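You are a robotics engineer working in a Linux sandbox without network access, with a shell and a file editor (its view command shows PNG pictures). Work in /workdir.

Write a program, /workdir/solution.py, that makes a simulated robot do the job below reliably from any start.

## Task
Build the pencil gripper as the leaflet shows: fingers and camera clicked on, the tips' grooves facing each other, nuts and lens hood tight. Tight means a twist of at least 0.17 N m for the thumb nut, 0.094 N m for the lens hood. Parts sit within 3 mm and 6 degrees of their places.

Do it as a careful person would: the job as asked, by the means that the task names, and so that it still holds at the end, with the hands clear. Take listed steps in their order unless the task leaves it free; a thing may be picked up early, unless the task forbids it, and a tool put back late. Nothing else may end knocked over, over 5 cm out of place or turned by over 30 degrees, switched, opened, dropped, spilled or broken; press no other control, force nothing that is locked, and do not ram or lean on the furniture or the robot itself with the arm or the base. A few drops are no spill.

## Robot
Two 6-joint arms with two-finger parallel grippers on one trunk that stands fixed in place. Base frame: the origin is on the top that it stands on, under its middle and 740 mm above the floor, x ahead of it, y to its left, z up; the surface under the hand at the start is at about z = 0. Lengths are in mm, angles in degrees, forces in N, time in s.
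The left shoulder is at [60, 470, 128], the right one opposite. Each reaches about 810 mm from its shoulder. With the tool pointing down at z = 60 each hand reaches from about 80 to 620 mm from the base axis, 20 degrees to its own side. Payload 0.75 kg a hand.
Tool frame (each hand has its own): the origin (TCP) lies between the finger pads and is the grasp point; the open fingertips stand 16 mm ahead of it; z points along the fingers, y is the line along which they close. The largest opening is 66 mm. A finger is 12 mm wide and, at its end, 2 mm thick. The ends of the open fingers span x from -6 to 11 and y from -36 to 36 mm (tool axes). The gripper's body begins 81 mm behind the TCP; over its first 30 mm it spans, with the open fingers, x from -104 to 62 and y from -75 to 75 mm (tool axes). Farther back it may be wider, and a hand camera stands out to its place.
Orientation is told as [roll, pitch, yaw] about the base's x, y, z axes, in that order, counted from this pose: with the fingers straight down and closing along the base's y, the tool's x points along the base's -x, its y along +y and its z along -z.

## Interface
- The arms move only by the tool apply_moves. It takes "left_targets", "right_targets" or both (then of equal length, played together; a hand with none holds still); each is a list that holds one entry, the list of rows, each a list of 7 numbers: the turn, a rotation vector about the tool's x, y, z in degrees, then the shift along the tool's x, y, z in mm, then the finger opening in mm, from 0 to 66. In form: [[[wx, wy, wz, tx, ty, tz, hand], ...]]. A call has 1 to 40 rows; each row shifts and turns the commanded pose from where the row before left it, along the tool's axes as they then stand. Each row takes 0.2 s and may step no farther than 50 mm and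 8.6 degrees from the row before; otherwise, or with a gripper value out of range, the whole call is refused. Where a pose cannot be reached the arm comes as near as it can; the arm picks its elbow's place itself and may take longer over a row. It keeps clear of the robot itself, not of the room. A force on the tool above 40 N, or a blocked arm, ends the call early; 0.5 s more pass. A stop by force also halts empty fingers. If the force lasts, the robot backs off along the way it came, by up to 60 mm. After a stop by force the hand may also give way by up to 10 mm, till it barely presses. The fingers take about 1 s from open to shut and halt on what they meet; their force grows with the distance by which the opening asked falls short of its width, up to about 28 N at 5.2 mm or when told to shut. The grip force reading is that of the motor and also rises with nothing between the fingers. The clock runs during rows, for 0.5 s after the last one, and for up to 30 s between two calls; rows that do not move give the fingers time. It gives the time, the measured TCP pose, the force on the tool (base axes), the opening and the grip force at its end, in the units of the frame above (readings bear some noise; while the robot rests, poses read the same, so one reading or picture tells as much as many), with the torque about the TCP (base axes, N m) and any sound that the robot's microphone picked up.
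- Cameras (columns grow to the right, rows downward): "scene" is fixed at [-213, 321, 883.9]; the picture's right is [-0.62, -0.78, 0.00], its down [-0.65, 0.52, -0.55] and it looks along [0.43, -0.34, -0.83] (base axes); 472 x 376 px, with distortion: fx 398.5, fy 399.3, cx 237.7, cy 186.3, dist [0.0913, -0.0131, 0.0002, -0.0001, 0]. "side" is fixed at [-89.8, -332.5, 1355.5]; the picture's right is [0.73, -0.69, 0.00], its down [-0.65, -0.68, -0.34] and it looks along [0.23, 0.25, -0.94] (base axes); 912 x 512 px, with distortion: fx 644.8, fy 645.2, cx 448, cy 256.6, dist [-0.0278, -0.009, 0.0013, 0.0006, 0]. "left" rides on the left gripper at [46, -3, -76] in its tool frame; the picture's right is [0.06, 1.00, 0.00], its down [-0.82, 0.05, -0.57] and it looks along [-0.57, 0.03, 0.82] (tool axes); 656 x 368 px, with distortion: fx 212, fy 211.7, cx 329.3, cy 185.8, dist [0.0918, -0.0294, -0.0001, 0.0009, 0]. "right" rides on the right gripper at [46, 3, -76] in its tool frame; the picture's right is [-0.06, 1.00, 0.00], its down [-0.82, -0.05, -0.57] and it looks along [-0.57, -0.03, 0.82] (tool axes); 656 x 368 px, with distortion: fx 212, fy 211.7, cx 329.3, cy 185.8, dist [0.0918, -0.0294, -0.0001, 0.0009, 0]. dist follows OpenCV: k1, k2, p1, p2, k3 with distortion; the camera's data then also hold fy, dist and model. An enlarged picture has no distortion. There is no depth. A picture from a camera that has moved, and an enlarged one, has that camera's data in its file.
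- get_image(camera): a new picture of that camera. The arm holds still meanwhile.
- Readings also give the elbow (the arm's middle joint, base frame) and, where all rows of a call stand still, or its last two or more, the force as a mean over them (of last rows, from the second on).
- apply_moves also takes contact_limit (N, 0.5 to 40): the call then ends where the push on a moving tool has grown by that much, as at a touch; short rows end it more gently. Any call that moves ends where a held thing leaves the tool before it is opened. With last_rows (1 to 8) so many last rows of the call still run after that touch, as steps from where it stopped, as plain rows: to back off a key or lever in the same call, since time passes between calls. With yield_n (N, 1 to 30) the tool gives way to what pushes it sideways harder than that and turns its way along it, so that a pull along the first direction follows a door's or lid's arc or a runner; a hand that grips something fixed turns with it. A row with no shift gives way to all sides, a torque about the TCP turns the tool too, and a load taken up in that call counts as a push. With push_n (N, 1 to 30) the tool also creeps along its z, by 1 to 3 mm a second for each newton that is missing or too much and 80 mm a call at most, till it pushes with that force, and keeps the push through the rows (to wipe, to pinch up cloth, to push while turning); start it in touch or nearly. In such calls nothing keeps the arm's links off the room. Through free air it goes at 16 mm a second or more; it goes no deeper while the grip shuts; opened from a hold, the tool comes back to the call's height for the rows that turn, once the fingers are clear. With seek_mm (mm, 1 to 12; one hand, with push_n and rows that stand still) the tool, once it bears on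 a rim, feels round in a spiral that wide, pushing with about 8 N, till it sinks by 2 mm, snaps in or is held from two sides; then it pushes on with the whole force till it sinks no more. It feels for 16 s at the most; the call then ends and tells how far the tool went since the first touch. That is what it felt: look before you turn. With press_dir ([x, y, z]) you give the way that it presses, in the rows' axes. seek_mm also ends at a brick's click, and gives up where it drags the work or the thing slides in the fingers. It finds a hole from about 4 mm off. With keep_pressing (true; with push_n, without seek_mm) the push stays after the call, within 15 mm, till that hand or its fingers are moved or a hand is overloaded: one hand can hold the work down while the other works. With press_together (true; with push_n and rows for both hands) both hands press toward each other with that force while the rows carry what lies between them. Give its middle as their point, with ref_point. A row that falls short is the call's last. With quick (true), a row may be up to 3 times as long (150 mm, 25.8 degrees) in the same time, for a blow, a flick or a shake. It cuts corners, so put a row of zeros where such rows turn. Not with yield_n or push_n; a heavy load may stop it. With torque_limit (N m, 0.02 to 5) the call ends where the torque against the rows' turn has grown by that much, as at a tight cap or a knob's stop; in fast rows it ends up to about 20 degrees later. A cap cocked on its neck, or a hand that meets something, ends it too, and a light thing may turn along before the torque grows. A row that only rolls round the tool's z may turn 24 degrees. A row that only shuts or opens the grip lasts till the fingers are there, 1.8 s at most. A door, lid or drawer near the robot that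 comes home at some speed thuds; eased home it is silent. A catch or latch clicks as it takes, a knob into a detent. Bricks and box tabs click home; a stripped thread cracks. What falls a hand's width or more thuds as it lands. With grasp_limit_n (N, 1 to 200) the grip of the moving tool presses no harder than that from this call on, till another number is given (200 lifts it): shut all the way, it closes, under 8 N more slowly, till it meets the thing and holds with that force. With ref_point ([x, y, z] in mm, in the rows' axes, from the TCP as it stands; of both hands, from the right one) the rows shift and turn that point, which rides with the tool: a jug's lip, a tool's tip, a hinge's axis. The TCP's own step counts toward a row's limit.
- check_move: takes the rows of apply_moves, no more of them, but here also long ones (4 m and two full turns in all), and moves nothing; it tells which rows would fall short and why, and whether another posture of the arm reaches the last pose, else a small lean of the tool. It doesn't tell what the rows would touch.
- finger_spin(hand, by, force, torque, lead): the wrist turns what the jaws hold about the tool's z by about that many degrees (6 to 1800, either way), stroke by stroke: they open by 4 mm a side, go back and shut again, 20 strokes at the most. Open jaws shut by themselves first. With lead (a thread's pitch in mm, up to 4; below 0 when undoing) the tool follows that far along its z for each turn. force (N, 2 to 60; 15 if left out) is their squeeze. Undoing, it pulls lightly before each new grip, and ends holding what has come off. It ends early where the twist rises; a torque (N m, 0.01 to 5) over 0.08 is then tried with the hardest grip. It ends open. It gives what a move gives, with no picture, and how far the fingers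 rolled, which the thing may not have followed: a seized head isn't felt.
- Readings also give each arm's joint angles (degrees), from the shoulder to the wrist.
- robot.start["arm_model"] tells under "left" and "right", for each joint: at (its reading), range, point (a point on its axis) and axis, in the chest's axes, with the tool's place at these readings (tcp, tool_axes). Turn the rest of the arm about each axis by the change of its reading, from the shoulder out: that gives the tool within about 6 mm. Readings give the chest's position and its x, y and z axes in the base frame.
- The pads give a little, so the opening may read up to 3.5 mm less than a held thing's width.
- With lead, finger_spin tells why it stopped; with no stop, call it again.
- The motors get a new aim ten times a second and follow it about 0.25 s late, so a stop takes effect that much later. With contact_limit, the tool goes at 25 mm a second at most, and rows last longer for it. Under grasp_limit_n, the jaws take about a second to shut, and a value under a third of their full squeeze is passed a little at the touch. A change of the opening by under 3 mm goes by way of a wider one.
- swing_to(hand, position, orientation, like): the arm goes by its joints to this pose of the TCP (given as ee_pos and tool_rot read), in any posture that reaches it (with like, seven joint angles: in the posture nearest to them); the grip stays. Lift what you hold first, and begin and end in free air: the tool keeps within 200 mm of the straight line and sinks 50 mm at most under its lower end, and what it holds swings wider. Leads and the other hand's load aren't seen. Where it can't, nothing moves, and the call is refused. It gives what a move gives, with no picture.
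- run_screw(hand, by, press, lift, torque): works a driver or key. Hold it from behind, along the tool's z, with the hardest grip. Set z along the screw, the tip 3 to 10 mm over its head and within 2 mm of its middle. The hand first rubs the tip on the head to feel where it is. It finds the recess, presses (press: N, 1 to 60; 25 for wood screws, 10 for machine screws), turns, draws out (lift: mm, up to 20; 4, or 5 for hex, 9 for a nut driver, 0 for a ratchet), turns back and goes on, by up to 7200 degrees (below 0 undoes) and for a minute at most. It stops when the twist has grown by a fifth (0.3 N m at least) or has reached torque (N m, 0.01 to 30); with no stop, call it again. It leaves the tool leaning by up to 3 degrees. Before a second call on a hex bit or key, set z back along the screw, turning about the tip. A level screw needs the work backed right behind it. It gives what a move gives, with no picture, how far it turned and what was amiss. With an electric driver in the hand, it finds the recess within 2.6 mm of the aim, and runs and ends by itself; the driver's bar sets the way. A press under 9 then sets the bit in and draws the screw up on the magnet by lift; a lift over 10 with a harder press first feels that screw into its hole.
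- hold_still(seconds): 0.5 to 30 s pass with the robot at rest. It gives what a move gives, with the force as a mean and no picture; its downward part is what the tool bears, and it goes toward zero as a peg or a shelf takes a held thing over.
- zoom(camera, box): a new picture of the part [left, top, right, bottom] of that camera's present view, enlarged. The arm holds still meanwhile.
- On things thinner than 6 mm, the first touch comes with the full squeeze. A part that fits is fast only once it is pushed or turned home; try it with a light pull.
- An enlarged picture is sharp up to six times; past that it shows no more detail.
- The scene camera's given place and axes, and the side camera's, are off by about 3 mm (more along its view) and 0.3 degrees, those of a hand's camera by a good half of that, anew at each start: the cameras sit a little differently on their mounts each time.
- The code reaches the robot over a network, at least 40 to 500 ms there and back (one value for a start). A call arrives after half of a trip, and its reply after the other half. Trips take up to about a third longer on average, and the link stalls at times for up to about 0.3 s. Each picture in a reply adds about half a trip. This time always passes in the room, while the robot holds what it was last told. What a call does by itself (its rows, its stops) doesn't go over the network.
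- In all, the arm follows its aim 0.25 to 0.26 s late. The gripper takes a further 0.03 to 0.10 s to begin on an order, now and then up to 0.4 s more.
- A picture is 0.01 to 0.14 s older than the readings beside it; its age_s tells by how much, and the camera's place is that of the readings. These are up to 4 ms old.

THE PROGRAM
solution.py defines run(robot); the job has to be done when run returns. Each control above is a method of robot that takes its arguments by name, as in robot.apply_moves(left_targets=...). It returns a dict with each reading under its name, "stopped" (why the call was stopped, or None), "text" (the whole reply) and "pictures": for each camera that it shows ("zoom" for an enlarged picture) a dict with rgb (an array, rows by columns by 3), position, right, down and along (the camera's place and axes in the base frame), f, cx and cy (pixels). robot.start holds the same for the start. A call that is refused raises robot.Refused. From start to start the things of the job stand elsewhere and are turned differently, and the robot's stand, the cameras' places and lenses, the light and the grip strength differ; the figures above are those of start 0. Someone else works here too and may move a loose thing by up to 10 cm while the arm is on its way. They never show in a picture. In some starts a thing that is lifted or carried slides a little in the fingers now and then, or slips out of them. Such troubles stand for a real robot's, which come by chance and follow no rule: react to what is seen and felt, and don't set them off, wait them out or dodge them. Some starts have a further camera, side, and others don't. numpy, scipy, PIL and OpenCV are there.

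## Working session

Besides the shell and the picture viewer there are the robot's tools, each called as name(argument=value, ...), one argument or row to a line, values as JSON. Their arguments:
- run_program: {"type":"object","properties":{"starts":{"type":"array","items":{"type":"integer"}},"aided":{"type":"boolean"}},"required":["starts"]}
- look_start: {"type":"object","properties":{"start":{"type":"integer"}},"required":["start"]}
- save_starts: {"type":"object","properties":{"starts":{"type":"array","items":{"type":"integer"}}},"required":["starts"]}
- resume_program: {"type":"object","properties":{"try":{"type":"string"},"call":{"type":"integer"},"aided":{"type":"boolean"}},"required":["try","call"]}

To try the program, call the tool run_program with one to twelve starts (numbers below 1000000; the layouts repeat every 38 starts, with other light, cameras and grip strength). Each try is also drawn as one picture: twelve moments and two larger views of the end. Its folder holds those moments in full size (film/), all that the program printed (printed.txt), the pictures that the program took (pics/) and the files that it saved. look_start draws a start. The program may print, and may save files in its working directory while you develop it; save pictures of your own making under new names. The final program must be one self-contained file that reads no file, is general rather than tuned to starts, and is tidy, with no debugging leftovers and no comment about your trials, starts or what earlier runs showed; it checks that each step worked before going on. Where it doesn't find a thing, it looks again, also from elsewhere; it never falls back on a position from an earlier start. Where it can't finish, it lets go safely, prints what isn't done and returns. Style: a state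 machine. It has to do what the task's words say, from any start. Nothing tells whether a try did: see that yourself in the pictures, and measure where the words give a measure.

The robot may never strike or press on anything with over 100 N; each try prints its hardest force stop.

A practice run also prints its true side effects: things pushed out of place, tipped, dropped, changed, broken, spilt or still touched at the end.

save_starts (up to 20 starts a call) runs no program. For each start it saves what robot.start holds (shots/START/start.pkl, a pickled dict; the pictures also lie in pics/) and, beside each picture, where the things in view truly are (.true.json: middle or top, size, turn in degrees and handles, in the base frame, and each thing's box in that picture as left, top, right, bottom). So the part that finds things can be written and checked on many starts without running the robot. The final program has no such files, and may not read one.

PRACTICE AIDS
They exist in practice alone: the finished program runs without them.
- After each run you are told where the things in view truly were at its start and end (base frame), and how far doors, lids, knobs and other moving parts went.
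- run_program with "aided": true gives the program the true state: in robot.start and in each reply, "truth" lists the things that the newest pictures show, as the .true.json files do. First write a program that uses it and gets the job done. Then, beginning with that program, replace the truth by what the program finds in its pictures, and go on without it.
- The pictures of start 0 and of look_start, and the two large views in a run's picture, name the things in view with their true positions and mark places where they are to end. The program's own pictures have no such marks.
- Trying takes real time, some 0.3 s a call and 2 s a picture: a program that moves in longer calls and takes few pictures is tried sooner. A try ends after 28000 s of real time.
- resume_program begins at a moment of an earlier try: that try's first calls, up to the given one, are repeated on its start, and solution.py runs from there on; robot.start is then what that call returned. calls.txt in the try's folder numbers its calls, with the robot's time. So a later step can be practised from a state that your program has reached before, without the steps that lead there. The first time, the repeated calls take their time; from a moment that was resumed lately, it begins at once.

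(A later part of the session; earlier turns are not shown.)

```bash
cd /workdir/dev; cat p_parts.py p_plan.py
```

```text
from p_arm import *

# ---------------------------------------------------------------- the kit
# The axes of the base: x along its studs, y toward the camera post, z up. A part's origin is under its middle.

PLATE = rect(110, 56, corner=8)


def block(w, d, low, high, tint, x=0.0, y=0.0, **more):
    return solid(prism(rect(w, d, x, y), low, high), tint, **more)


def tube(outer, inner, low, high, tint, **more):
    return solid(prism(disc(outer), low, high), tint, [prism(disc(inner), low, high)], **more)


def plate(low, high, tint, openings, bore=6.7, rounding=0.45, **more):
    holes = [disc(bore, x, 0, 16) for x in (-46, 46)] + openings
    return solid(prism(PLATE, low, high), tint, [prism(hole, low, high) for hole in holes], rounding=rounding, **more)


def base_shape():
    return (block(150, 116, 0, 7.5, 'black', y=8, rounding=0.5, weight=0.25)
            + solid(prism(disc(40, sides=12), 7.5, 22), 'metal', weight=0)
            + solid(prism(PLATE, 21.7, 28), 'metal', rounding=0.45)
            + block(25.9, 33, 21.7, 27.8, 'metal', y=44.5, rounding=0.45)
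            + solid(tenon(10.05, 10.05, 0, 48.1, 27.8, 43.9, 1.5, 2.35), 'metal')
            + solid(prism(rect(36.7, 36.7), 28, 32.8), 'black', [prism(rect(31.3, 31.3), 28, 32.8)], rounding=0.3)
            + block(9.05, 42.8, 28, 35.7, 'white', x=28, pockets=[prism(rect(3.2, 37, 28), 29, 35.7)])
            + sum(solid(pin(5.75, x, 28, 93.1, 0.85, 1.6), 'metal') for x in (-46.05, 46.05))
            + sum(solid(prism(disc(9, x, y, 12), 7.5, 9), 'metal', foot=0) for x in (-64.1, 64.1) for y in (-40.05, 40.05)))


def board_shape():
    return block(2.5, 36, 0, 26, 'green') + sum(
        block(1.5, 10, 9, 22, 'black', x=2 * k, y=-7 * k) + block(1.8, 9.9, 12.8, 16.9, 'metal', x=2.15 * k, y=8 * k)
        for k in (-1, 1))


def motor_shape():
    return (block(29.8, 29.8, 0, 6.2, 'metal', rounding=1.2, top=0) + block(29.8, 29.8, 6.2, 23.8, 'black', rounding=1.2)
            + block(29.8, 29.8, 23.8, 30.3, 'metal', rounding=1.2, foot=0) + solid(pin(5.8, 0, 30.3, 56, 1.4, 2.3), 'metal'))


def guide_shape():
    return (solid(prism(PLATE, 0, 5), 'blue', [prism(disc(8, sides=16), 0, 5)], rounding=0.45, top=0)
            + plate(5, 16, 'blue', [rect(76.3, 48.4)], foot=0)
            + sum(block(21, 18.75, 5, 14.9, 'blue', x=x, rounding=0.45) for x in (-27.7, 27.7)))


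def pinion_shape():
    tooth = [(9.2, -1.1), (11.85, -1.1), (13.75, -0.48), (13.75, 0.48), (11.85, 1.1), (9.2, 1.1)]
    teeth = np.concatenate([tooth @ rot((0, 0, angle * DEG))[:2, :2].T for angle in range(15, 360, 30)])
    return solid(prism(teeth, 0, 10), 'brass', [prism(disc(7), 0, 10)])


def jaw_shape():
    tooth = [(-2.02, -2.22), (-0.54, -6.6), (0.54, -6.6), (2.02, -2.22)]
    teeth = [(x + 2 * np.pi * k, y) for k in range(-4, 5) for x, y in tooth]
    return (solid(prism(np.array([(-32, 6.5), (-32, -2.22), *teeth, (32, -2.22), (32, 6.5)]), 0, 9.9), 'grey')
            + solid(tenon(12, 9, -16, 2.1, 9.9, 34, 1.45, 2.35), 'grey'))


def finger_shape():
    return (block(18.75, 15.7, 0, 16.7, 'white', y=10, rounding=0.65) + block(12, 19.1, 0, 16.7, 'white', y=-7.3, rounding=0.65)
            + solid(tenon(8, 12, 0, -8.95, 16.7, 52, 1.45, 2.25), 'white'))


def tip_shape():
    head = np.array([(-7.35, 15.7), (7.35, 15.7), (7.35, 19.15), (4.2, 23), (7.35, 26.9), (7.35, 30), (-2.1, 30), (-7.35, 23.9)])
    return (block(14.4, 18.1, 0, 15.7, 'red', rounding=0.6, top=0)
            + solid([np.insert(head, 1, y, axis=1) for y in (9.2, -9.2)], 'red', rounding=0.3))


def resting_poses(shape, period):
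    """The poses in which the shape can lie on the table, but for turns about the vertical and for its symmetry."""
    corners, (a, b) = shape.corners(), shape.sides.transpose(1, 0, 2)
    fan = shape.planes[shape.owner, 0]
    areas = norm(np.cross(a - fan, b - fan))
    middle = areas @ (a + b + fan) / (3 * areas.sum())
    poses, known = [], []
    for down in ConvexHull(corners).equations[:, :3]:
        T = pose(turn=Rotation.align_vectors([(0, 0, -1)], [down])[0].as_matrix())
        T[2, 3] = -carry(T, corners)[:, 2].min()
        feet = carry(T, corners)
        feet = cv2.convexHull(feet[feet[:, 2] < 0.2, :2].astype(np.float32))
        if cv2.pointPolygonTest(feet, tuple(carry(T, middle)[:2]), True) > -1 and all(down @ other < 0.97 for other in known):
            known += [rot((0, 0, angle * DEG)) @ down for angle in range(0, 360, period or 5)]
            poses.append(T if period else T @ at(yaw=-np.arctan2(down[1], down[0]) / DEG).T)
    return poses


class Kind:
    """A sort of thing. It looks the same again after a turn of period degrees (0: it is round).
    A grip is the point between the finger ends, the turn of their closing line from y, and the width there.
    rest is what the part comes on; tight is the twist in N m that a threaded part needs."""

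    def __init__(self, name, shape, period, grips=(), rest=None, tight=0.0):
        self.name, self.shape, self.period, self.grips = name, shape, period, grips
        self.rest, self.tight, self.threaded = rest, tight, tight > 0
        self.low, self.high = shape.corners().min(0), shape.corners().max(0)
        self.centre, self.radius = (self.low + self.high) / 2, norm(self.high - self.low) / 2
        self.tint = (rest if name == 'driver board' else self).shape.tints[0]
        self.turns = [at(yaw=angle) for angle in range(0, 360, period or 15)]
        self.lays = [at(z=-rest.low[2] if rest else 0)] + (resting_poses(shape, period) if grips else [])

    def shape_at(self, lay):
        return self.shape + self.rest.shape if self.rest and lay is self.lays[0] else self.shape


HOLDER = Kind('board holder', block(40.1, 56, -5, 7.65, 'wood', rounding=0.45), 180)
STAND = Kind('cover stand', block(70.1, 40.3, -12, 0, 'wood'), 180)
PEDESTAL = Kind('pedestal', solid(prism(disc(222, sides=8) @ rot((0, 0, np.pi / 8))[:2, :2], 0, 12), 'black')
                + solid(prism(disc(150, sides=12), 12, 170), 'black'), 360)
POLE = Kind('pole', solid(prism(disc(116, sides=12), 0, 45), 'grey') + block(76, 76, 45, 85, 'black')
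            + sum(block(56, 56, z, z + 100, 'black') for z in range(85, 585, 100)), 360)
BASE = Kind('base', base_shape(), 360)
BOARD = Kind('driver board', board_shape(), 180, [((0, 0, 12), 0, 36)], HOLDER)
MOTOR = Kind('motor', motor_shape(), 90, [((0, 0, 14), 0, 29.8)])
RING = Kind('light ring', plate(0, 8, 'mint', [rect(76, 48.1)], 6.4), 180, [((0, 0, 2.6), 0, 56)])
SHELL = Kind('motor shell', plate(0, 24, 'black', [rect(76.1, 48.1)], 6.9), 180, [((0, 0, 10), 0, 56)])
GUIDE = Kind('jaw guide', guide_shape(), 180, [((0, 0, 4), 0, 56)])
PINION = Kind('pinion', pinion_shape(), 30, [((0, 0, 3), 0, 26.8)])
JAW = Kind('toothed jaw', jaw_shape(), 360, [((-16, 2.1, 16), 0, 9), ((-16, 2.1, 16), 90, 12)])
COVER = Kind('slotted cover', plate(0, 6, 'metal', [rect(57.8, 10.6, 0, y) for y in (-19.1, 19.1)] + [disc(16.75)], 6.8, 0.3),
             180, [((0, 0, 2.2), 0, 56)], STAND)
BEARING = Kind('ball bearing', tube(15.5, 7.15, 0, 9.5, 'metal', rounding=0.5) + tube(13.7, 9.65, 9.5, 9.55, 'red', foot=0),
               0, [((0, 0, 5), 0, 15.5)])
NUT = Kind('thumb nut', solid(prism(disc(13.7), 0, 12.15), 'brass') + tube(23.7, 6.6, 12.15, 24, 'brass'), 0,
           [((0, 0, 11), 0, 23.7)], tight=0.17)
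FINGER = Kind('gripper finger', finger_shape(), 360, [((0, 10, 6), 90, 18.75), ((0, -8.95, 24), 90, 8), ((0, -8.95, 24), 0, 12)])
TIP = Kind('grooved tip', tip_shape(), 360, [((0, 0, 10), 0, 18.3), ((0, 0, 7), 90, 14.6)])
POST = Kind('camera post', block(18.75, 18.75, 0, 40, 'orange', rounding=1.05) + solid(tenon(8.95, 8.95, 0, 0, 40, 49, 1.45, 2.2), 'orange'),
            90, [((0, 0, 26), 0, 18.75)])
CAMERA = Kind('camera', solid(prism(rect(28.05, 28.05, corner=4.25), 0, 23.9), 'grey', rounding=0.25)
              + solid(pin(11.45, 0, 23.9, 30.7, 0.9, 1.2), 'black'), 90, [((0, 0, 11), 0, 28)])
HOOD = Kind('lens hood', tube(21.8, 12.45, 0, 13.9, 'black'), 0, [((0, 0, 3.5), 0, 21.8)], tight=0.094)


class Step:
    """A part's seat on the base. It first meets what takes it entry mm above that, and comes to bear bears mm above it.
    What takes it is the part of step on, or the base. lead is the point of the part that has to be placed best,
    to within play mm. The finger ends may meet the assembly over the last sink mm."""

    def __init__(self, kind, seat, entry, on=None, lead=(0, 0, 0), play=0.5, bears=0.0, sink=0.0, clicks=False):
        self.kind, self.seat, self.entry, self.on, self.lead = kind, seat, entry, on, np.array(lead, float)
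        self.play, self.bears, self.sink, self.clicks = play, bears, sink, clicks


STEPS = [Step(BOARD, at(28, 0, 28), 7.7, play=0.3),
         Step(MOTOR, at(0, 0, 28), 4.8, play=0.4),
         Step(RING, at(0, 0, 28), 65.1, play=0.4),
         Step(SHELL, at(0, 0, 36), 57.1),
         Step(GUIDE, at(0, 0, 60), 33.1),
         Step(PINION, at(0, 0, 65), 19, on=1),
         Step(JAW, at(0, 16.9, 65), 11, on=4, play=0.35),
         Step(JAW, at(0, -16.9, 65, 180), 11, on=4, play=0.35),
         Step(COVER, at(0, 0, 76), 23),
         Step(BEARING, at(0, 0, 75), 9, on=1, play=0.35, bears=3.5, sink=3),
         Step(NUT, at(-46, 0, 82), 11.1, bears=6),
         Step(NUT, at(46, 0, 82), 11.1, bears=6),
         Step(FINGER, at(-16, 9, 87), 12, on=6, lead=(0, 10, 0), bears=1, clicks=True),
         Step(FINGER, at(16, -9, 87, 180), 12, on=7, lead=(0, 10, 0), bears=1, clicks=True),
         Step(TIP, at(-16, 0, 123), 16, on=12),
         Step(TIP, at(16, 0, 123, 180), 16, on=13),
         Step(POST, at(0, 48.1, 28), 15.9),
         Step(CAMERA, at(0, 48.1, 68.6), 8.4, on=16, bears=1, clicks=True),
         Step(HOOD, at(0, 48.1, 92.5), 6.8, on=17, bears=3)]
KINDS = [BASE, *dict.fromkeys(step.kind for step in STEPS)]


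# ---------------------------------------------------------------- the gripper

def finger_rings(levels):
    return [ring(rect(front - back, outer - inner, (front + back) / 2, (inner + outer) / 2), z)
            for z, back, front, inner, outer in levels]


FINGER_END = solid(finger_rings([(-30, -17.4, 17.55, 4.35, 22.35), (16, -1.37, 8.63, -0.1, 1.55)]), 'black', foot=0)
FINGER_ROOT = solid(finger_rings([(-70, -22, 27, 4, 32), (-52, -26, 31, 4, 34), (-44, -23, 28.5, 4, 34),
                                  (-38, -20, 24, 4, 32), (-30, -17, 15, 4, 24)]), 'black', weight=0)


def both_fingers(shape, width):
    one = shape.placed(at(y=width / 2))
    return one + one.placed(np.diag([1.0, -1, 1, 1]))
from p_find import *

# ---------------------------------------------------------------- planning

def lattice(low, high, step):
    axes = [np.linspace(a, b, int(np.ceil((b - a) / step)) + 1) for a, b in zip(low, high)]
    return np.stack(np.meshgrid(*axes, indexing='ij'), -1).reshape(-1, len(axes))


def finger_points():
    levels = np.array([(-70, -22, 27, 4, 32), (-52, -26, 31, 4, 34), (-44, -23, 28.5, 4, 34), (-38, -20, 24, 4, 32),
                       (-30, -17.5, 17.5, 4, 23), (16, -1.5, 8.7, 0, 1.7)])
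    points = []
    for z in np.r_[-70:-10:6, -10:17:2]:
        back, front, inner, outer = (np.interp(z, levels[:, 0], column) for column in levels.T[1:])
        points.append(lattice((back, inner, z), (front, outer, z), 5))
    return np.concatenate(points)


FINGER_POINTS = finger_points()
BODY_POINTS = np.concatenate([lattice(low, high, 7) for low, high in (
    ((-25, -77, -72), (25, 77, -72)), ((-110, -22, -94), (-25, 22, -94)), ((25, -22, -72), (62, 22, -72)),
    ((-115, -50, -135), (70, 50, -135)))])


def hand_points(opening):
    one = FINGER_POINTS + (0, opening / 2, 0)
    return np.concatenate([one, one * (1, -1, 1), BODY_POINTS])


class Terrain:
    """The height of what stands on each square millimetre of the table, grown sideways by several margins."""
    CORNER, SIZE, MARGINS = Ground.CORNER, Ground.SIZE, (1, 4, 12)

    def __init__(self, things, ground):
        height = np.kron(ground.height, np.ones((ground.STEP,) * 2)).astype(np.float32)
        for thing in things:
            low, relief = self.relief(thing)
            first, last = np.clip([low - self.CORNER, low - self.CORNER + relief.shape], 0, self.SIZE)
            skip = first - (low - self.CORNER)
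            patch = height[first[0]:last[0], first[1]:last[1]]
            np.maximum(patch, relief[skip[0]:skip[0] + patch.shape[0], skip[1]:skip[1] + patch.shape[1]], out=patch)
        self.maps = {m: cv2.dilate(height, round_kernel(2 * m + 1)) for m in self.MARGINS}

    @staticmethod
    def relief(thing):
        T = thing.pose()
        if thing.relief is None or abs((T - thing.relief[0])[:3] * (60, 60, 60, 1)).max() > 0.5:
            shape, far = thing.shape().placed(T), 1e5
            low, high = np.floor(shape.corners().min(0)[:2]), np.ceil(shape.corners().max(0)[:2])
            above = pose((*low, far)) @ np.diag([1.0, -1, -1, 1])
            depth = shape.placed(inv(above)).cast(lattice((0, 0), high - low, 1) * (1, -1) / far)[0]
            thing.relief = T, low.astype(int), np.maximum(far - depth, 0).reshape((high - low).astype(int) + 1)
        return thing.relief[1:]

    def clearance(self, points, margin):
        """How high the lowest of the points is above what lies within the margin of it."""
        cells = np.clip(np.round(points[:, :2]).astype(int) - self.CORNER, 0, self.SIZE - 1)
        return (points[:, 2] - self.maps[margin][cells[:, 0], cells[:, 1]]).min()


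def comfortable(q):
    """Not at full stretch, nor with the upper arm leaning far back, where the room is unknown."""
    return q is not None and q[2] > 22 and q[1] > -14


def strain(arm, T):
    """How ill a pose suits an arm; infinite where it lies beyond it."""
    q = arm.joints_for(T)
    if not comfortable(q) or (q - JOINT_RANGE[0] < 4).any() or (JOINT_RANGE[1] - q < 3).any():
        return np.inf
    wrist = T[:3, 3] - HAND * T[:3, 2] - arm.shoulder[:3, 3]
    return max(0, norm(wrist) - 555) / 20 + max(0, 200 - norm(wrist[:2])) / 20 + 0.1 * (q[5] / 170) ** 2


def joints_near(arm, T):
    """Joints that bring the tool's point to T's, with the hand leaning to or from the shoulder as far as that takes."""
    out = (T[:3, 3] - arm.shoulder[:3, 3]) * (1, 1, 0)
    across = unit(np.cross(out, (0, 0, 1))) * (1 if norm(out) > 380 else -1)
    for lean in range(0, 60, 2):
        q = arm.joints_for(pose(T[:3, 3], rot(across * lean * DEG) @ T[:3, :3]))
        if comfortable(q):
            return q
    return None


def raised(T, height):
    return pose((0, 0, height)) @ T


def upright_leg(arm, T, rise):
    """Joint angles along the way straight up from T, without T itself."""
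    leg = [joints_near(arm, raised(T, dz)) for dz in np.linspace(0, rise, int(abs(rise) / 8) + 2)[1:]]
    if any(q is None for q in leg):
        raise Trouble('a pose is out of reach')
    return leg


def route(arm, goal, terrain, points):
    """Legs of joint angles that lead up, across and down to the joints of the goal, as low as is clear."""
    start = arm.joints
    first, last = arm.pose_at(start), arm.pose_at(goal)
    shares = np.linspace(0, 1, int(max(norm(first[:3, 3] - last[:3, 3]) / 15, abs(goal - start).max() / 6)) + 2)
    across = [arm.pose_at(start + t * (goal - start)) for t in shares]
    detours = sorted(((rise, pull) for rise in range(0, 300, 15) for pull in (0, 50, 100)), key=lambda each: each[0] + 0.7 * each[1])
    for margin, (rise, pull) in itertools.product(Terrain.MARGINS[::-1], detours):
        level = []
        for t, T in zip(shares, across):
            height = max(first[2, 3] + t * (last[2, 3] - first[2, 3]), min(first[2, 3], last[2, 3]) + rise)
            inward = unit((arm.shoulder[:3, 3] - T[:3, 3]) * (1, 1, 0)) * pull * min(1, 4 * t, 4 - 4 * t)
            q = joints_near(arm, pose(inward + (0, 0, height - T[2, 3])) @ T)
            if q is None or terrain.clearance(carry(arm.pose_at(q), points), margin) < 10:
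                break
            level.append(q)
        else:
            up, down = (upright_leg(arm, T, arm.pose_at(q)[2, 3] - T[2, 3]) for T, q in ((first, level[0]), (last, level[-1])))
            return [leg for leg in ([start, *up], level, [*down[::-1], goal]) if abs(leg[0] - leg[-1]).max() > 0.05]
    raise Trouble('no clear way was found')


def viewpoint(arm, spot, distance, terrain, yaw=0, lowest=0.0):
    """The tool's pose for the most upright view of the spot that the arm can take, if any."""
    options, points = [], hand_points(WIDEST)
    for lean, tilt in lattice((-42, -30), (42, 30), 6):
        T = at(yaw=yaw) @ pose(turn=rot((tilt * DEG, 0, 0))) @ DOWN @ pitched(lean)
        slant = np.arccos(-T[2, :3] @ SIGHT) / DEG
        options.append(((slant / 15) ** 2 + (tilt / 15) ** 2, pose(spot - carry(T, LENS + distance * SIGHT)) @ T))
    least, best = np.inf, None
    for cost, T in sorted(options, key=lambda option: option[0]):
        if cost < least and T[2, 3] >= lowest:
            cost += strain(arm, T)
            if cost < least and terrain.clearance(carry(T, points), 12) > 25:
                least, best = cost, T
    return best


class Hold:
    """A way to hold a part: the tool's pose in the part's axes, the part's width there, and how ill it serves."""

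    def __init__(self, tool, width, cost):
        self.tool, self.width, self.cost = tool, width, cost
        self.straight = lean_of(tool) < 3 and tool[2, 2] < 0 and norm(carry(tool, (0, 0, 12))[:2]) < 2.5

    def turned(self, turn):
        return Hold(turn @ self.tool, self.width, self.cost)


def holds(kind):
    for rank, (point, yaw, width) in enumerate(kind.grips):
        for flip in (0, 180) if kind.period == 360 else (0,):
            for pitch in (*range(-170, -30, 10), *range(-32, 33, 8), *range(40, 181, 10)):
                ends = pose((0 if kind.threaded and not pitch else -3, 0, -11 - 3.5 * abs(np.sin(pitch * DEG))))
                yield Hold(raised(at(*point, yaw + flip), 5) @ DOWN @ pitched(pitch) @ ends, width, 0.5 * rank)


class Stance:
    """A hand at a part: the turn of the part's symmetry that it uses, the fingers' opening, and how ill that serves."""

    def __init__(self, cost=np.inf, turn=np.eye(4), opening=None):
        self.cost, self.turn, self.opening = cost, turn, opening


class Errand:
    """An arm takes a part and brings it to its seat, or to a spot on the table where it can be taken better."""

    def __init__(self, cost, arm, part, hold, take, put, spot):
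        self.cost, self.arm, self.part, self.take, self.put, self.spot = cost, arm, part, take, put, spot
        self.hold, self.turn = hold.turned(take.turn), put.turn @ inv(take.turn)

    def grasp_pose(self):
        return self.part.pose() @ self.hold.tool


# The gaps beside the part, the margins round the fingers, and how ill those serve.
PICKING = ((7, 12, 0), (5, 4, 0.4), (4, 1, 1.5), (2.5, 1, 3))
PLACING = ((4, 4, 0), (3, 1, 0.7), (1.5, 1, 2))
RELAY_COST = 3.0


class Planner:
    """Finds the least ill way of a part to its seat, by spots on the table if need be. Shunned tool poses cost more."""

    def __init__(self, cell, step, seat, shunned, part, hold=None):
        self.arms, self.kind, self.shunned, self.part = cell.arms, step.kind, shunned, part
        self.terrain, self.holds = terrain_of(cell, part), [*holds(step.kind), *([hold] if hold else [])]
        self.onward = {}
        for (arm, each), put in self.stances(seat, step.entry + 6, PLACING, step.sink).items():
            if each.straight or not step.kind.threaded:
                self.onward[arm, each] = put.cost + max(0, lean_of(each.tool) - 34) / 2, None, put
        if hold:
            self.takes = {(arm, hold): Stance(0) for arm in self.arms if arm.tool is part.parent}
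        else:
            self.takes = self.stances(part.pose(), 20, PICKING, keep_near=0.5)

    def stances(self, T, rise, gaps, sink=0.0, keep_near=0.0):
        """For each arm and hold, the best way to have it on the part at T, and to rise from there.
        The finger ends may meet things over the last sink mm."""
        found = {}
        for hold in self.holds:
            for turn in self.kind.turns:
                tool = T @ turn @ hold.tool
                if tool[2, 2] > -0.6 or abs(tool[2, 1]) > 0.2:
                    continue
                for arm in self.arms:
                    best = found.get((arm, hold), Stance())
                    cost = lean_of(tool) / 20 + strain(arm, tool)
                    if cost < best.cost:
                        cost += (max(0, strain(arm, raised(tool, rise)) - strain(arm, tool))
                                 + keep_near * (1 - nearness(raised(tool, 45), arm.pose()))
                                 + sum(5 * nearness(tool, pose) for who, pose in self.shunned if who is arm))
                    for gap, margin, extra in gaps:
                        opening = min(hold.width + 2 * gap, WIDEST)
                        if cost + extra < best.cost and self.terrain.clearance(carry(tool, hand_points(opening)), margin) > 0.3 - sink:
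                            best = found[arm, hold] = Stance(cost + extra, turn, opening)
        return found

    def spots(self):
        """For one free place after the other, the ways in which the part can be laid there."""
        kind, tipped = self.kind, self.part.pose()[2, 2] < 0.9
        lays = [at()] * (kind is not BOARD) + [lay for lay in kind.lays[1:] if tipped and abs(lay[2, 2]) < 0.5]
        taken = []
        for place in sorted(lattice((90, -350), (440, 350), 25), key=lambda place: norm((place - (170, 0)) * (0.6, 1))):
            spots = [at(*place, 0, yaw) @ at(*-carry(lay, kind.centre)[:2]) @ lay
                     for lay in lays for yaw in range(0, 360 if lean_of(lay) > 1 else kind.period or 1, 30)]
            spots = [T for T in spots if self.terrain.clearance(carry(T, lattice(kind.low - 6, kind.high + 6, 12)) * (1, 1, 0), 12) >= 0]
            if spots and all(norm(place - other) > 30 for other in taken):
                taken.append(place)
                yield [(T, self.stances(T, 20, PICKING)) for T in spots]

    def best(self):
        errands = [Errand(hold.cost + take.cost + cost, arm, self.part, hold, take, put, spot)
                   for (arm, hold), take in self.takes.items() if (arm, hold) in self.onward
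                   for cost, spot, put in [self.onward[arm, hold]]]
        return min(errands, key=lambda errand: errand.cost, default=None)

    def errand(self):
        if not self.takes or not self.onward:
            return None
        enough = RELAY_COST + 0.7 + min(take.cost for take in self.takes.values()) + min(each[0] for each in self.onward.values())
        known, more = [], self.spots()
        for tried in range(25):
            if self.best() and self.best().cost < enough + 0.2 * tried ** 2:
                break
            known += next(more, [])
            for spot, stances in 3 * known:
                rest = RELAY_COST + min((stance.cost + hold.cost + self.onward[arm, hold][0] for (arm, hold), stance in stances.items()
                                         if (arm, hold) in self.onward), default=np.inf)
                for key, stance in stances.items():
                    if stance.cost + rest < self.onward.get(key, [np.inf])[0]:
                        self.onward[key] = stance.cost + rest, spot, stance
        return self.best()


def nearness(A, B):
    """One for the same pose, fading as the two differ."""
    off = twist_between(A, B)
    return np.exp(-(norm(off[:3]) / 30) ** 2 - (norm(off[3:]) / (20 * DEG)) ** 2)


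def terrain_of(cell, without=None):
    return Terrain([thing for thing in cell.things if thing is not without and not thing.held], cell.ground)
```

```bash
cd /workdir/dev; cat p_sight.py p_find.py
```

```text
from p_parts import *

# ---------------------------------------------------------------- looking

LENS, SIGHT, STRIP = np.array([46.6, 0, -75.9]), unit(np.array([-0.155, 0, 1])), (1320, 351)
FOUND, SURE = 0.45, 0.7


class Thing(Frame):
    """A frame with the shape of its kind; while it stands as it came, its rest belongs to that."""

    def __init__(self, estimate, kind, parent, local, doubt, resting=False):
        super().__init__(estimate, parent, local, doubt)
        self.kind, self.resting, self.relief, self.held = kind, resting and kind.rest is not None, None, False
        self.score = 0.0

    def shape(self):
        return self.kind.shape + self.kind.rest.shape if self.resting else self.kind.shape

    def put_down(self, parent, local, doubt):
        self.held = False
        self.put(parent, local, doubt)

    def holds(self, point, margin):
        """Whether the point lies over or under the thing, or within the margin of that."""
        corners = carry(self.pose(), self.shape().corners())[:, :2].astype(np.float32)
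        return cv2.pointPolygonTest(cv2.convexHull(corners), tuple(point[:2]), True) > -margin


# Each tint's brightness (as a logarithm), redness and blueness against the table's colour: mean and scatter.
TINTS = {'table': ((-0.2, 0.0, 0.0), (0.45, 0.08, 0.08)), 'white': ((0.25, 0.05, -0.08), (0.3, 0.1, 0.1)),
         'black': ((-1.8, 0.06, -0.08), (0.55, 0.17, 0.17)), 'grey': ((-0.6, 0.03, -0.01), (0.7, 0.1, 0.1)),
         'metal': ((-0.2, 0.04, -0.03), (0.9, 0.1, 0.1)), 'brass': ((-0.3, 0.4, -1.0), (0.8, 0.2, 0.22)),
         'wood': ((-0.3, 0.4, -0.62), (0.7, 0.17, 0.15)), 'red': ((-0.7, 1.55, -0.85), (0.7, 0.4, 0.25)),
         'orange': ((-0.4, 1.07, -1.1), (0.6, 0.2, 0.2)), 'blue': ((-0.65, -0.45, 1.0), (0.8, 0.15, 0.35)),
         'mint': ((-0.1, -0.9, -0.06), (0.6, 0.35, 0.15)), 'green': ((-1.2, -0.5, -0.55), (0.8, 0.4, 0.25))}


def likeness(colours, tint):
    mean, scatter = TINTS[tint]
    return (1 / (1 + ((((colours - mean) / scatter) ** 2).sum(-1) / 5) ** 3)).astype(np.float32)


def trial_twists(picture, shape, T, doubt, step, period):
    """Twists that cover the doubt of the pose as far as shifts within the picture don't, step pixels apart;
    also the twist for a shift of a pixel and how far such shifts may go."""
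    corners = shape.corners()[::max(1, len(shape.corners()) // 40)]
    slopes = np.stack([edge_slopes(picture, T, corners, np.tile(way, (len(corners), 1))) for way in np.eye(2)], 1)
    mean = slopes.mean(0)
    shifts = mean @ doubt @ mean.T
    per_pixel = doubt @ mean.T @ np.linalg.inv(shifts)
    values, axes = np.linalg.eigh(doubt - per_pixel @ mean @ doubt)
    rest = axes * np.sqrt(np.maximum(values, 0))
    _, sizes, ways = np.linalg.svd((slopes - mean).reshape(-1, 6) @ rest / np.sqrt(len(corners)), full_matrices=False)
    twists = np.zeros((1, 6))
    for size, way in zip(sizes[:2], ways):
        twist = rest @ way
        far = min(2.5, (period or 360) * DEG / 2 / max(abs(twist[5]), 1e-9))
        count = min(int(far * size / step + 0.5), 18)
        twists = (twists[:, None] + np.linspace(-far, far, 2 * count + 1)[:, None] * twist * (count > 0)).reshape(-1, 6)
    return twists, per_pixel, 3 * np.sqrt(np.linalg.eigvalsh(shifts).max())


def locate(picture, shape, T, doubt, screen, period=360):
    """The best fit of a shape that is expected at T before the camera."""
    middle = pose((shape.corners().min(0) + shape.corners().max(0)) / 2)
    centred, A = shape.placed(inv(middle)), adjoint(inv(middle))
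    size = norm(centred.corners()).max() * picture.f / norm((T @ middle)[:3, 3])
    shrink = int(np.clip(size / 35, 1, 4))
    twists, per_pixel, radius = trial_twists(picture, centred, T @ middle, A @ doubt @ A.T, 1.5 * shrink + 1, period)
    starts = [T]
    if radius > 6 or len(twists) > 1:
        found = []
        for twist in twists:
            trial = twisted(T @ middle, twist)
            for score, shift in slide(picture, centred, trial, min(radius + 4, 260), screen, shrink):
                moved = twisted(T @ middle, twist + per_pixel @ shift)
                wanted = picture.project(trial[:3, 3]) + shift
                moved = shifted_in_view(picture, moved, wanted - picture.project(moved[:3, 3]), np.zeros(3))
                found.append((score - 0.03 * (norm(shift) / (radius + 4)) ** 2, moved @ inv(middle)))
        starts = [start for _, start in sorted(found, key=lambda each: -each[0])[:3]] or starts
    spacing = np.clip(size / 25, 2.5, 6)
    fits = [refine([(picture, np.eye(4), screen)], shape, start, T, doubt, 3 + 2 * shrink, spacing) for start in starts]
    return max(fits, key=lambda fit: fit.quality)


class Eye:
    """A hand's camera: takes enlarged pictures of things and lets the estimate learn from them."""

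    def __init__(self, cell, arm):
        self.cell, self.name, self.arm, self.frame = cell, arm.side, arm, arm.camera
        self.data = cell.link.robot.start['pictures'][arm.side]
        self.plain, self.table = Picture(self.data), None

    def pixels(self, points):
        """Where points of the base frame lie in the plain picture, lens and all."""
        seen = carry(inv(self.frame.pose()), points)
        rays = np.clip(seen[:, :2] / np.maximum(seen[:, 2:], 5), -1.6, 1.6)
        k, r2 = self.data['dist'], (rays ** 2).sum(1, keepdims=True)
        return rays * (1 + k[0] * r2 + k[1] * r2 ** 2) * self.plain.f + self.plain.centre

    def take(self, box=None):
        """A picture of the box, or the plain one."""
        if box is None:
            data = self.cell.link.call('get_image', camera=self.name)['pictures'][self.name]
        else:
            data = self.cell.link.call('zoom', camera=self.name, box=[float(side) for side in box])['pictures']['zoom']
        picture = Picture(data)
        read = self.arm.read_pose(self.arm.joints) @ self.arm.mount
        picture.turn = pose(turn=read[:3, :3].T @ picture.read[:3, :3])
        self.arm.age()
        return picture

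    def aim(self, thing, margin, most=5.0):
        """An enlarged picture that holds the thing with a margin in mm."""
        points = carry(thing.pose(), thing.shape().corners())
        pixels, size = self.pixels(points), self.plain.size
        pad = margin * self.plain.f / norm(points - self.frame.pose()[:3, 3]).min() + 3
        low, high = np.clip(pixels.min(0) - pad, 0, size), np.clip(pixels.max(0) + pad, 0, size)
        half = size / 2 * np.clip(((high - low) / size).max(), 1 / most, 1)
        if half[0] > 0.36 * size[0]:
            return self.take()
        middle = np.clip((low + high) / 2, half, size - half)
        return self.take([*(middle - half), *(middle + half)])

    def panorama(self):
        """One sharp picture of the whole strip that the hand's camera sees clear of the fingers."""
        (width, height), f = STRIP, 760.0
        along = SIGHT @ self.arm.mount[:3, :3]
        turn = rot(unit(np.cross((0, 0, 1), along)) * np.arccos(along[2]))
        rays = np.dstack([*np.meshgrid(np.arange(width) - width / 2 + 0.5, np.arange(height) - height / 2 + 0.5),
                          np.full((height, width), f)]) @ turn.T
        total, weights = 0, 0
        for left in (20, 206, 392):
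            tile = self.take([left, 0, left + 244, 137])
            pixels = tile.project(rays @ tile.turn[:3, :3])
            weight = np.exp(np.minimum(pixels, tile.size - pixels).min(-1, keepdims=True).clip(-300, 60) / 8)
            total, weights = total + weight * tile.sample(pixels, tile.rgb), weights + weight
        picture = Picture(dict(rgb=(total / weights).astype(np.uint8), f=f, cx=width / 2, cy=height / 2, position=np.zeros(3),
                               right=turn[:, 0], down=turn[:, 1], along=turn[:, 2]))
        picture.turn = pose(turn=turn)
        return picture

    def screen(self, picture, but=()):
        """All that may hide a thing in the picture, in the camera's axes."""
        seen_from = inv(self.frame.pose() @ picture.turn)
        shapes = [both_fingers(FINGER_END + FINGER_ROOT, self.arm.width).placed(seen_from @ self.arm.pose())]
        for thing in self.cell.things:
            centre = carry(seen_from @ thing.pose(), thing.kind.centre)
            if thing not in but and centre[2] > 10 and picture.inside(picture.project(centre), -1.5 * thing.kind.radius * picture.f / centre[2]):
                shapes.append(thing.shape().unmarked().placed(seen_from @ thing.pose()))
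        return sum(shapes)

    def floor(self, picture, frame, centre, radius):
        """The least doubt of one sight, as the shapes are only known so well; most of it lies along the view."""
        ray = (inv(frame.pose()) @ self.frame.pose())[:3, 3] - centre
        doubt = spread(0.06 + 0.3 * norm(ray) / picture.f, 15 / radius)
        doubt[:3, :3] += np.outer(ray, ray) * (0.3 / radius) ** 2
        return adjoint(pose(centre)) @ doubt @ adjoint(pose(centre)).T

    def fit(self, picture, thing, looser=0.0, turn=np.eye(4)):
        T = inv(self.frame.pose() @ picture.turn) @ thing.pose() @ turn
        doubt = self.cell.estimate.doubt(self.frame, thing) + self.floor(picture, thing, thing.kind.centre, thing.kind.radius)
        return locate(picture, thing.shape(), T, doubt + looser, self.screen(picture, [thing]), thing.kind.period)

    def refit(self, picture, thing, looser, turns=()):
        """The fit where the thing is expected, unless a looser or a turned one is clearly better; then it is loosened."""
        fit = self.fit(picture, thing)
        other, turn = max(((self.fit(picture, thing, looser, turn), turn) for turn in (np.eye(4), *turns)), key=lambda each: each[0].quality)
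        if other.quality < fit.quality + 0.05:
            return fit
        thing.put(thing.parent, thing.local @ turn, looser)
        return other

    def accept(self, picture, frame, fit, centre, radius):
        floor = self.floor(picture, frame, centre, radius)
        self.cell.estimate.learn(self.frame, frame, picture.turn @ fit.T, fit.info, fit.pull, floor)

    def see(self, picture, thing, least=0.45, fit=None):
        """Fits the thing to the picture and, if it shows there, learns from that."""
        fit = fit or self.fit(picture, thing)
        shown = fit.quality >= least and fit.count >= 20
        if shown:
            self.accept(picture, thing, fit, thing.kind.centre, thing.kind.radius)
        return shown

    def colours(self, picture, rgb):
        """Brightness, redness and blueness of colours of the picture, against the table in it."""
        def against(values, table):
            shares = (values + 4.0) / (table + 4.0)
            (r, g, b), mean = np.moveaxis(shares, -1, 0), shares.mean(-1)
            return np.stack([np.log(mean), (r - g) / mean, (b - (r + g) / 2) / mean], -1)

        if picture.table is None:
            some = picture.rgb[::8, ::8].reshape(-1, 3)
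            self.table = np.median(some, 0) if self.table is None else self.table
            bare = some[likeness(against(some, self.table), 'table') > 0.3]
            picture.table = np.median(bare, 0) if len(bare) > 0.1 * len(some) else self.table
        return against(rgb, picture.table)

    def rate(self, picture, shape, fit, screen):
        """How well a fit bears out a thing on the table: by its edges, by its tints, and by bare table round it."""
        seen = shape.placed(fit.T)
        corners = picture.project(seen.corners())
        step = max(2.0, np.ptp(corners, axis=0).max() / 30)
        low, high = corners.min(0) - 3 * step, corners.max(0) + 3 * step
        grid = np.dstack(np.meshgrid(*(np.arange(a, b, step) for a, b in zip(low, high))))
        pixels = grid.reshape(-1, 2)
        depth, face = seen.cast(picture.rays(pixels))
        shown = picture.inside(pixels) & (screen.cast(picture.rays(pixels))[0] >= depth)
        body = (face >= 0).reshape(grid.shape[:2]).astype(np.uint8)
        around = (cv2.dilate(body, np.ones((7, 7))) > cv2.dilate(body, np.ones((3, 3)))).ravel() & shown
        colours = self.colours(picture, picture.sample(grid, picture.rgb).reshape(-1, 3))
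        tints = sum(likeness(colours[shown & (face >= 0) & (seen.tints[face] == tint)], tint).sum() for tint in set(seen.tints))
        bare = likeness(colours[around], 'table').sum() / (around.sum() + 1)
        visible, needed = body.ravel()[shown].sum(), np.clip(50 / np.ptp(shape.corners(), axis=0).max(), 0.5, 0.9)
        self.parts = fit.quality, tints / (visible + 1), bare, visible / body.sum()
        return fit.quality * min(1, 1.3 * tints / (visible + 1)) * min(1, 0.3 + bare) * min(1, visible / body.sum() / needed) ** 2

    def in_view(self, picture, thing):
        """The share of the thing that lies within the picture and before all else."""
        points = carry(inv(self.frame.pose() @ picture.turn) @ thing.pose(), thing.kind.shape.corners())
        pixels = picture.project(points)
        shown = picture.inside(pixels)
        return (shown & (self.screen(picture, [thing]).cast(picture.rays(pixels))[0] > points[:, 2])).mean() if shown.any() else 0.0

    def recognise(self, picture, thing, fit=None):
        """Like see, for a thing on the table, with its tints taken into account. Tells its score."""
        fit = fit or self.fit(picture, thing)
        score = self.rate(picture, thing.shape(), fit, self.screen(picture, [thing]))
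        if score > FOUND:
            thing.score = max(thing.score, score)
            self.accept(picture, thing, fit, thing.kind.centre, thing.kind.radius)
        return score

    def see_fingers(self):
        """The fingers' outline tells how the camera sits on the hand."""
        arm, picture = self.arm, self.take([200, 95, 456, 239])
        T = inv(self.frame.pose() @ picture.turn) @ arm.pose()
        fit = locate(picture, both_fingers(FINGER_END, arm.width), T, self.cell.estimate.doubt(self.frame, arm.tool) + spread(0.1, 0.05),
                     both_fingers(FINGER_ROOT, arm.width).placed(T))
        if fit.quality > 0.4:
            self.accept(picture, arm.tool, fit, np.zeros(3), 100)


def on_table(T, shift, turn):
    """The doubt of a thing on the table; how one that has tipped over rests is less sure."""
    A, tipped = adjoint(pose(turn=T[:3, :3].T)), lean_of(T) > 1
    return A @ spread([shift, shift, 0.05 + tipped], [0.05 + 3 * tipped, 0.05 + 3 * tipped, turn]) @ A.T


def in_hand(part, shift, turn):
    """The doubt of a part that may have slid and turned between the finger pads."""
    A = adjoint(inv(part.local) @ pose((3, 0, 12)))
    return A @ spread(np.array([1, 0.2, 1]) * shift, np.array([0.25, 1, 0.25]) * turn) @ A.T
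from p_sight import *

# ---------------------------------------------------------------- finding things

def likely_places(picture, kind, colours, free, scale):
    """Pixels round which edges of all directions and the kind's tint lie thick; scale is in pixels to the mm."""
    gx, gy = (cv2.Scharr(cv2.resize(picture.tone, colours.shape[1::-1], interpolation=cv2.INTER_AREA), -1, *way) / 32
              for way in ((1, 0), (0, 1)))
    tensor = np.dstack([(gx * gx).sum(2), (gx * gy).sum(2), (gy * gy).sum(2)])
    weight = free * cv2.dilate(likeness(colours, kind.tint), np.ones((3, 3))) / (tensor[..., 0] + tensor[..., 2] + 0.1)
    size = 0.45 * kind.radius * scale / COARSE
    xx, xy, yy = cv2.GaussianBlur(tensor * weight[..., None], (0, 0), size, borderType=cv2.BORDER_CONSTANT).transpose(2, 0, 1)
    corner = ((xx + yy) / 2 - np.hypot((xx - yy) / 2, xy)) * size
    vs, us = np.nonzero((corner >= cv2.dilate(corner, np.ones((2 * int(size) + 1,) * 2))) & (corner > 0.12))
    return (np.c_[us, vs][np.argsort(-corner[vs, us])[:6]] + 0.5) * COARSE - 0.5


def on_plane(picture, camera, pixel, height):
    ray = camera[:3, :3] @ np.r_[picture.rays(pixel), 1]
    return camera[:3, 3] + ray * (height - camera[2, 3]) / ray[2]


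class Sighting:
    """A fit of a kind that lies on the table in one of its ways."""

    def __init__(self, kind, T, fit, score, lying):
        self.kind, self.T, self.fit, self.score, self.lying = kind, T, fit, score, lying


def best_sighting(eye, picture, screen, kind, pixel, lays):
    """Tries the kind near the pixel, lying in each of these ways and turned every way."""
    camera, trials = eye.frame.pose() @ picture.turn, []
    for lay in lays:
        shape, centre = kind.shape_at(lay), carry(lay, kind.centre)
        spot = on_plane(picture, camera, pixel, centre[2])
        size = kind.radius * picture.f / norm(spot - camera[:3, 3])
        shrink = int(np.clip(size / 22, 2, 5))
        period = 360 if lean_of(lay) > 1 else kind.period
        for yaw in np.linspace(0, period, int(period * DEG * size / (2.6 * shrink)) + 1, endpoint=False):
            T = at(*spot[:2], 0, yaw) @ at(*-centre[:2]) @ lay
            for score, shift in slide(picture, shape, inv(camera) @ T, 0.8 * size + 8, screen, shrink, 1):
                trials.append((score, pose(on_plane(picture, camera, pixel + shift, centre[2]) - spot) @ T, lay, shape, shrink))
    best = None
    for rank, (score, T, lay, shape, shrink) in enumerate(sorted(trials, key=lambda trial: -trial[0])[:5]):
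        if score < 0.33:
            break
        H = adjoint(inv(T)) @ eye.frame.motion()
        doubt = H @ eye.cell.estimate.cov @ H.T + on_table(T, 6, 8)
        fit = refine([(picture, np.eye(4), screen)], shape, inv(camera) @ T, inv(camera) @ T, doubt, 3 + 2 * shrink, 4)
        score = eye.rate(picture, shape, fit, screen)
        if best is None or score > best.score:
            best = Sighting(kind, T, fit, score, lay)
    return best


def scan(eye, picture, wanted, tipped=False):
    """Sees again the known things in the picture and adds things of the wanted kinds.
    A thing of a poor score gives way to a better reading of the same place."""
    cell = eye.cell
    for thing in sorted(cell.lying(), key=lambda thing: -thing.kind.radius):
        if eye.in_view(picture, thing) > 0.6:
            eye.recognise(picture, thing)
    colours = eye.colours(picture, picture.coarse())
    scale = picture.f / eye.frame.pose()[2, 3]
    for small in (False, True):
        kinds = [kind for kind in wanted if (kind.radius <= 50) == small]
        doubtful = [thing for thing in cell.lying() if thing.score < SURE and thing.kind.radius <= 50]
        screen = eye.screen(picture, doubtful)
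        free = 1 - cv2.dilate(covered(picture, screen), np.ones((3, 3)))
        if small:
            free *= 1 - too_broad(clutter(eye, picture, screen))
        sightings = [best_sighting(eye, picture, screen, kind, pixel, kind.lays if tipped else kind.lays[:1])
                     for kind in kinds for pixel in likely_places(picture, kind, colours, free, scale)]
        sightings = [each for each in sightings if each is not None and each.score > FOUND]
        for each in sorted(sightings, key=lambda each: (FOUND - each.score) * np.sqrt(each.fit.count)):
            centre = carry(eye.frame.pose() @ picture.turn @ each.fit.T, each.kind.centre)
            rivals = [thing for thing in cell.things if thing.holds(centre, 4)]
            if all(thing in doubtful and thing.score < each.score - 0.03 for thing in rivals):
                cell.things = [thing for thing in cell.things if thing not in rivals]
                thing = cell.add(each.kind, each.T, on_table(each.T, 50, 30), each.lying is each.kind.lays[0])
                thing.score = each.score
                eye.accept(picture, thing, each.fit, each.kind.centre, each.kind.radius)


def confirm(eye, part):
    """Looks closely at a part on the table and at its neighbours. Tells whether it is there, be it turned about."""
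    kind, picture = part.kind, eye.aim(part, 22)
    about = [pose(kind.centre) @ at(yaw=180) @ pose(-kind.centre)] if kind.period == 360 and lean_of(part.pose()) < 10 else []
    if eye.recognise(picture, part, eye.refit(picture, part, on_table(part.pose(), 6, 10), about)) < FOUND:
        return False
    for thing in eye.cell.lying():
        if thing is not part and thing.kind is not BASE and eye.in_view(picture, thing) > 0.6:
            eye.recognise(picture, thing)
    return True


def round_kernel(size):
    return cv2.getStructuringElement(cv2.MORPH_ELLIPSE, (size, size))


def clutter(eye, picture, known):
    """The coarse pixels that show neither bare table, nor a mere line on it, nor the known shape."""
    edges = norm(np.dstack([cv2.Scharr(picture.tone, -1, 1, 0), cv2.Scharr(picture.tone, -1, 0, 1)])) / 32 > 0.4
    busy = cv2.resize(edges.astype(np.float32), tuple(picture.size // COARSE), interpolation=cv2.INTER_AREA) > 0.3
    busy |= likeness(eye.colours(picture, picture.coarse()), 'table') < 0.2
    busy = (busy & (cv2.dilate(covered(picture, known), round_kernel(11)) == 0)).astype(np.uint8)
    return cv2.morphologyEx(cv2.morphologyEx(busy, cv2.MORPH_CLOSE, round_kernel(17)), cv2.MORPH_OPEN, round_kernel(13))


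def too_broad(busy):
    """The clutter that is too broad to be a small part, as a printed card is."""
    core = (cv2.blur(busy.astype(np.float32), (61, 31)) > 0.8).astype(np.uint8)
    return cv2.dilate(core, np.ones((35, 65))) * cv2.morphologyEx(busy, cv2.MORPH_CLOSE, round_kernel(31))


class Ground:
    """Where the table has been seen bare, and where something stands that is none of the known things."""
    CORNER, SIZE, STEP = np.array([-200, -900]), np.array([1100, 1800]), 4

    def __init__(self):
        self.seen, self.bare = np.zeros((2, *self.SIZE // self.STEP), bool)
        self.height = self.wall = np.zeros(self.seen.shape, np.float32)

    def mark(self, eye, picture, camera):
        busy = clutter(eye, picture, sum(thing.shape().unmarked().placed(inv(camera) @ thing.pose()) for thing in eye.cell.things))
        cells = (np.indices(self.seen.shape).transpose(1, 2, 0) + 0.5) * self.STEP + self.CORNER
        pixels = picture.project(carry(inv(camera), np.pad(cells, ((0, 0), (0, 0), (0, 1)))))
        seen = picture.inside(pixels, 12)
        self.seen |= seen
        self.bare |= seen & (picture.sample(pixels / COARSE, cv2.dilate(busy, round_kernel(3)))[..., 0] == 0)
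        self.rebuild()

    def rebuild(self):
        """Unknown things are taken to be as high as a tall part. Behind the last bare place, a card may lean."""
        rows = np.arange(len(self.bare), dtype=np.float32)[:, None]
        last = np.where(self.seen.any(0), (self.bare * rows).max(0, keepdims=True), len(rows)).astype(np.float32)
        last = cv2.morphologyEx(last, cv2.MORPH_OPEN, np.ones((1, 21)))
        self.wall = np.clip((rows - np.maximum(last, (440 - self.CORNER[0]) / self.STEP)) * self.STEP * 1.85, 0, 268)
        self.height = np.maximum(self.wall, 60 * (self.seen & ~self.bare & (self.wall == 0)))
        self.height = np.maximum(self.height, cv2.dilate(self.wall * (self.wall > 65), np.ones((5, 5))))

    def walled(self, point):
        return self.wall[tuple(np.clip((point[:2] - self.CORNER) // self.STEP, 0, np.array(self.wall.shape) - 1).astype(int))] > 25


def covered(picture, shape):
    """The coarse pixels that the shape, given in the camera's axes, covers."""
    width, height = picture.size // COARSE
    pixels = (np.dstack(np.meshgrid(np.arange(width), np.arange(height))).reshape(-1, 2) + 0.5) * COARSE - 0.5
    return (shape.cast(picture.rays(pixels))[1] >= 0).reshape(height, width).astype(np.float32)


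class Cell:
    """The robot and all that it knows of its table."""

    def __init__(self, robot):
        self.link, self.estimate, self.ground, self.things = Link(robot), Estimate(), Ground(), []
        self.arms = self.link.arms = [Arm(self.link, self.estimate, side) for side in ('left', 'right')]
        for arm in self.arms:
            arm.eye = Eye(self, arm)
            self.add(PEDESTAL, at(*arm.shoulder[:2, 3]), spread(0, 0))
        self.add(POLE, at(), spread(0, 0))

    def add(self, kind, T, doubt, resting=False):
        self.things.append(Thing(self.estimate, kind, None, T, doubt, resting))
        return self.things[-1]

    def lying(self):
        """The base and the parts that lie on the table."""
        return [thing for thing in self.things if thing.parent is None and (thing.kind.grips or thing.kind is BASE)]

    def take_up(self, part, arm, hold):
        """The fingers have shut on the part: they centre it and square it, and leave the rest of its pose as it was."""
        if part.resting:
            self.add(part.kind.rest, part.pose(), on_table(part.pose(), 1.5, 2))
        pads = pose((3, 0, 12))
        off = twist_between(pads, inv(arm.pose()) @ part.pose() @ hold @ pads) * (1, 0, 1, 0, 1, 0)
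        part.resting, part.held = False, True
        part.put(arm.tool, twisted(pads, off) @ inv(hold @ pads), spread(0.1, 0.3))
        part.loosen(in_hand(part, 0.4, 1.0))
```

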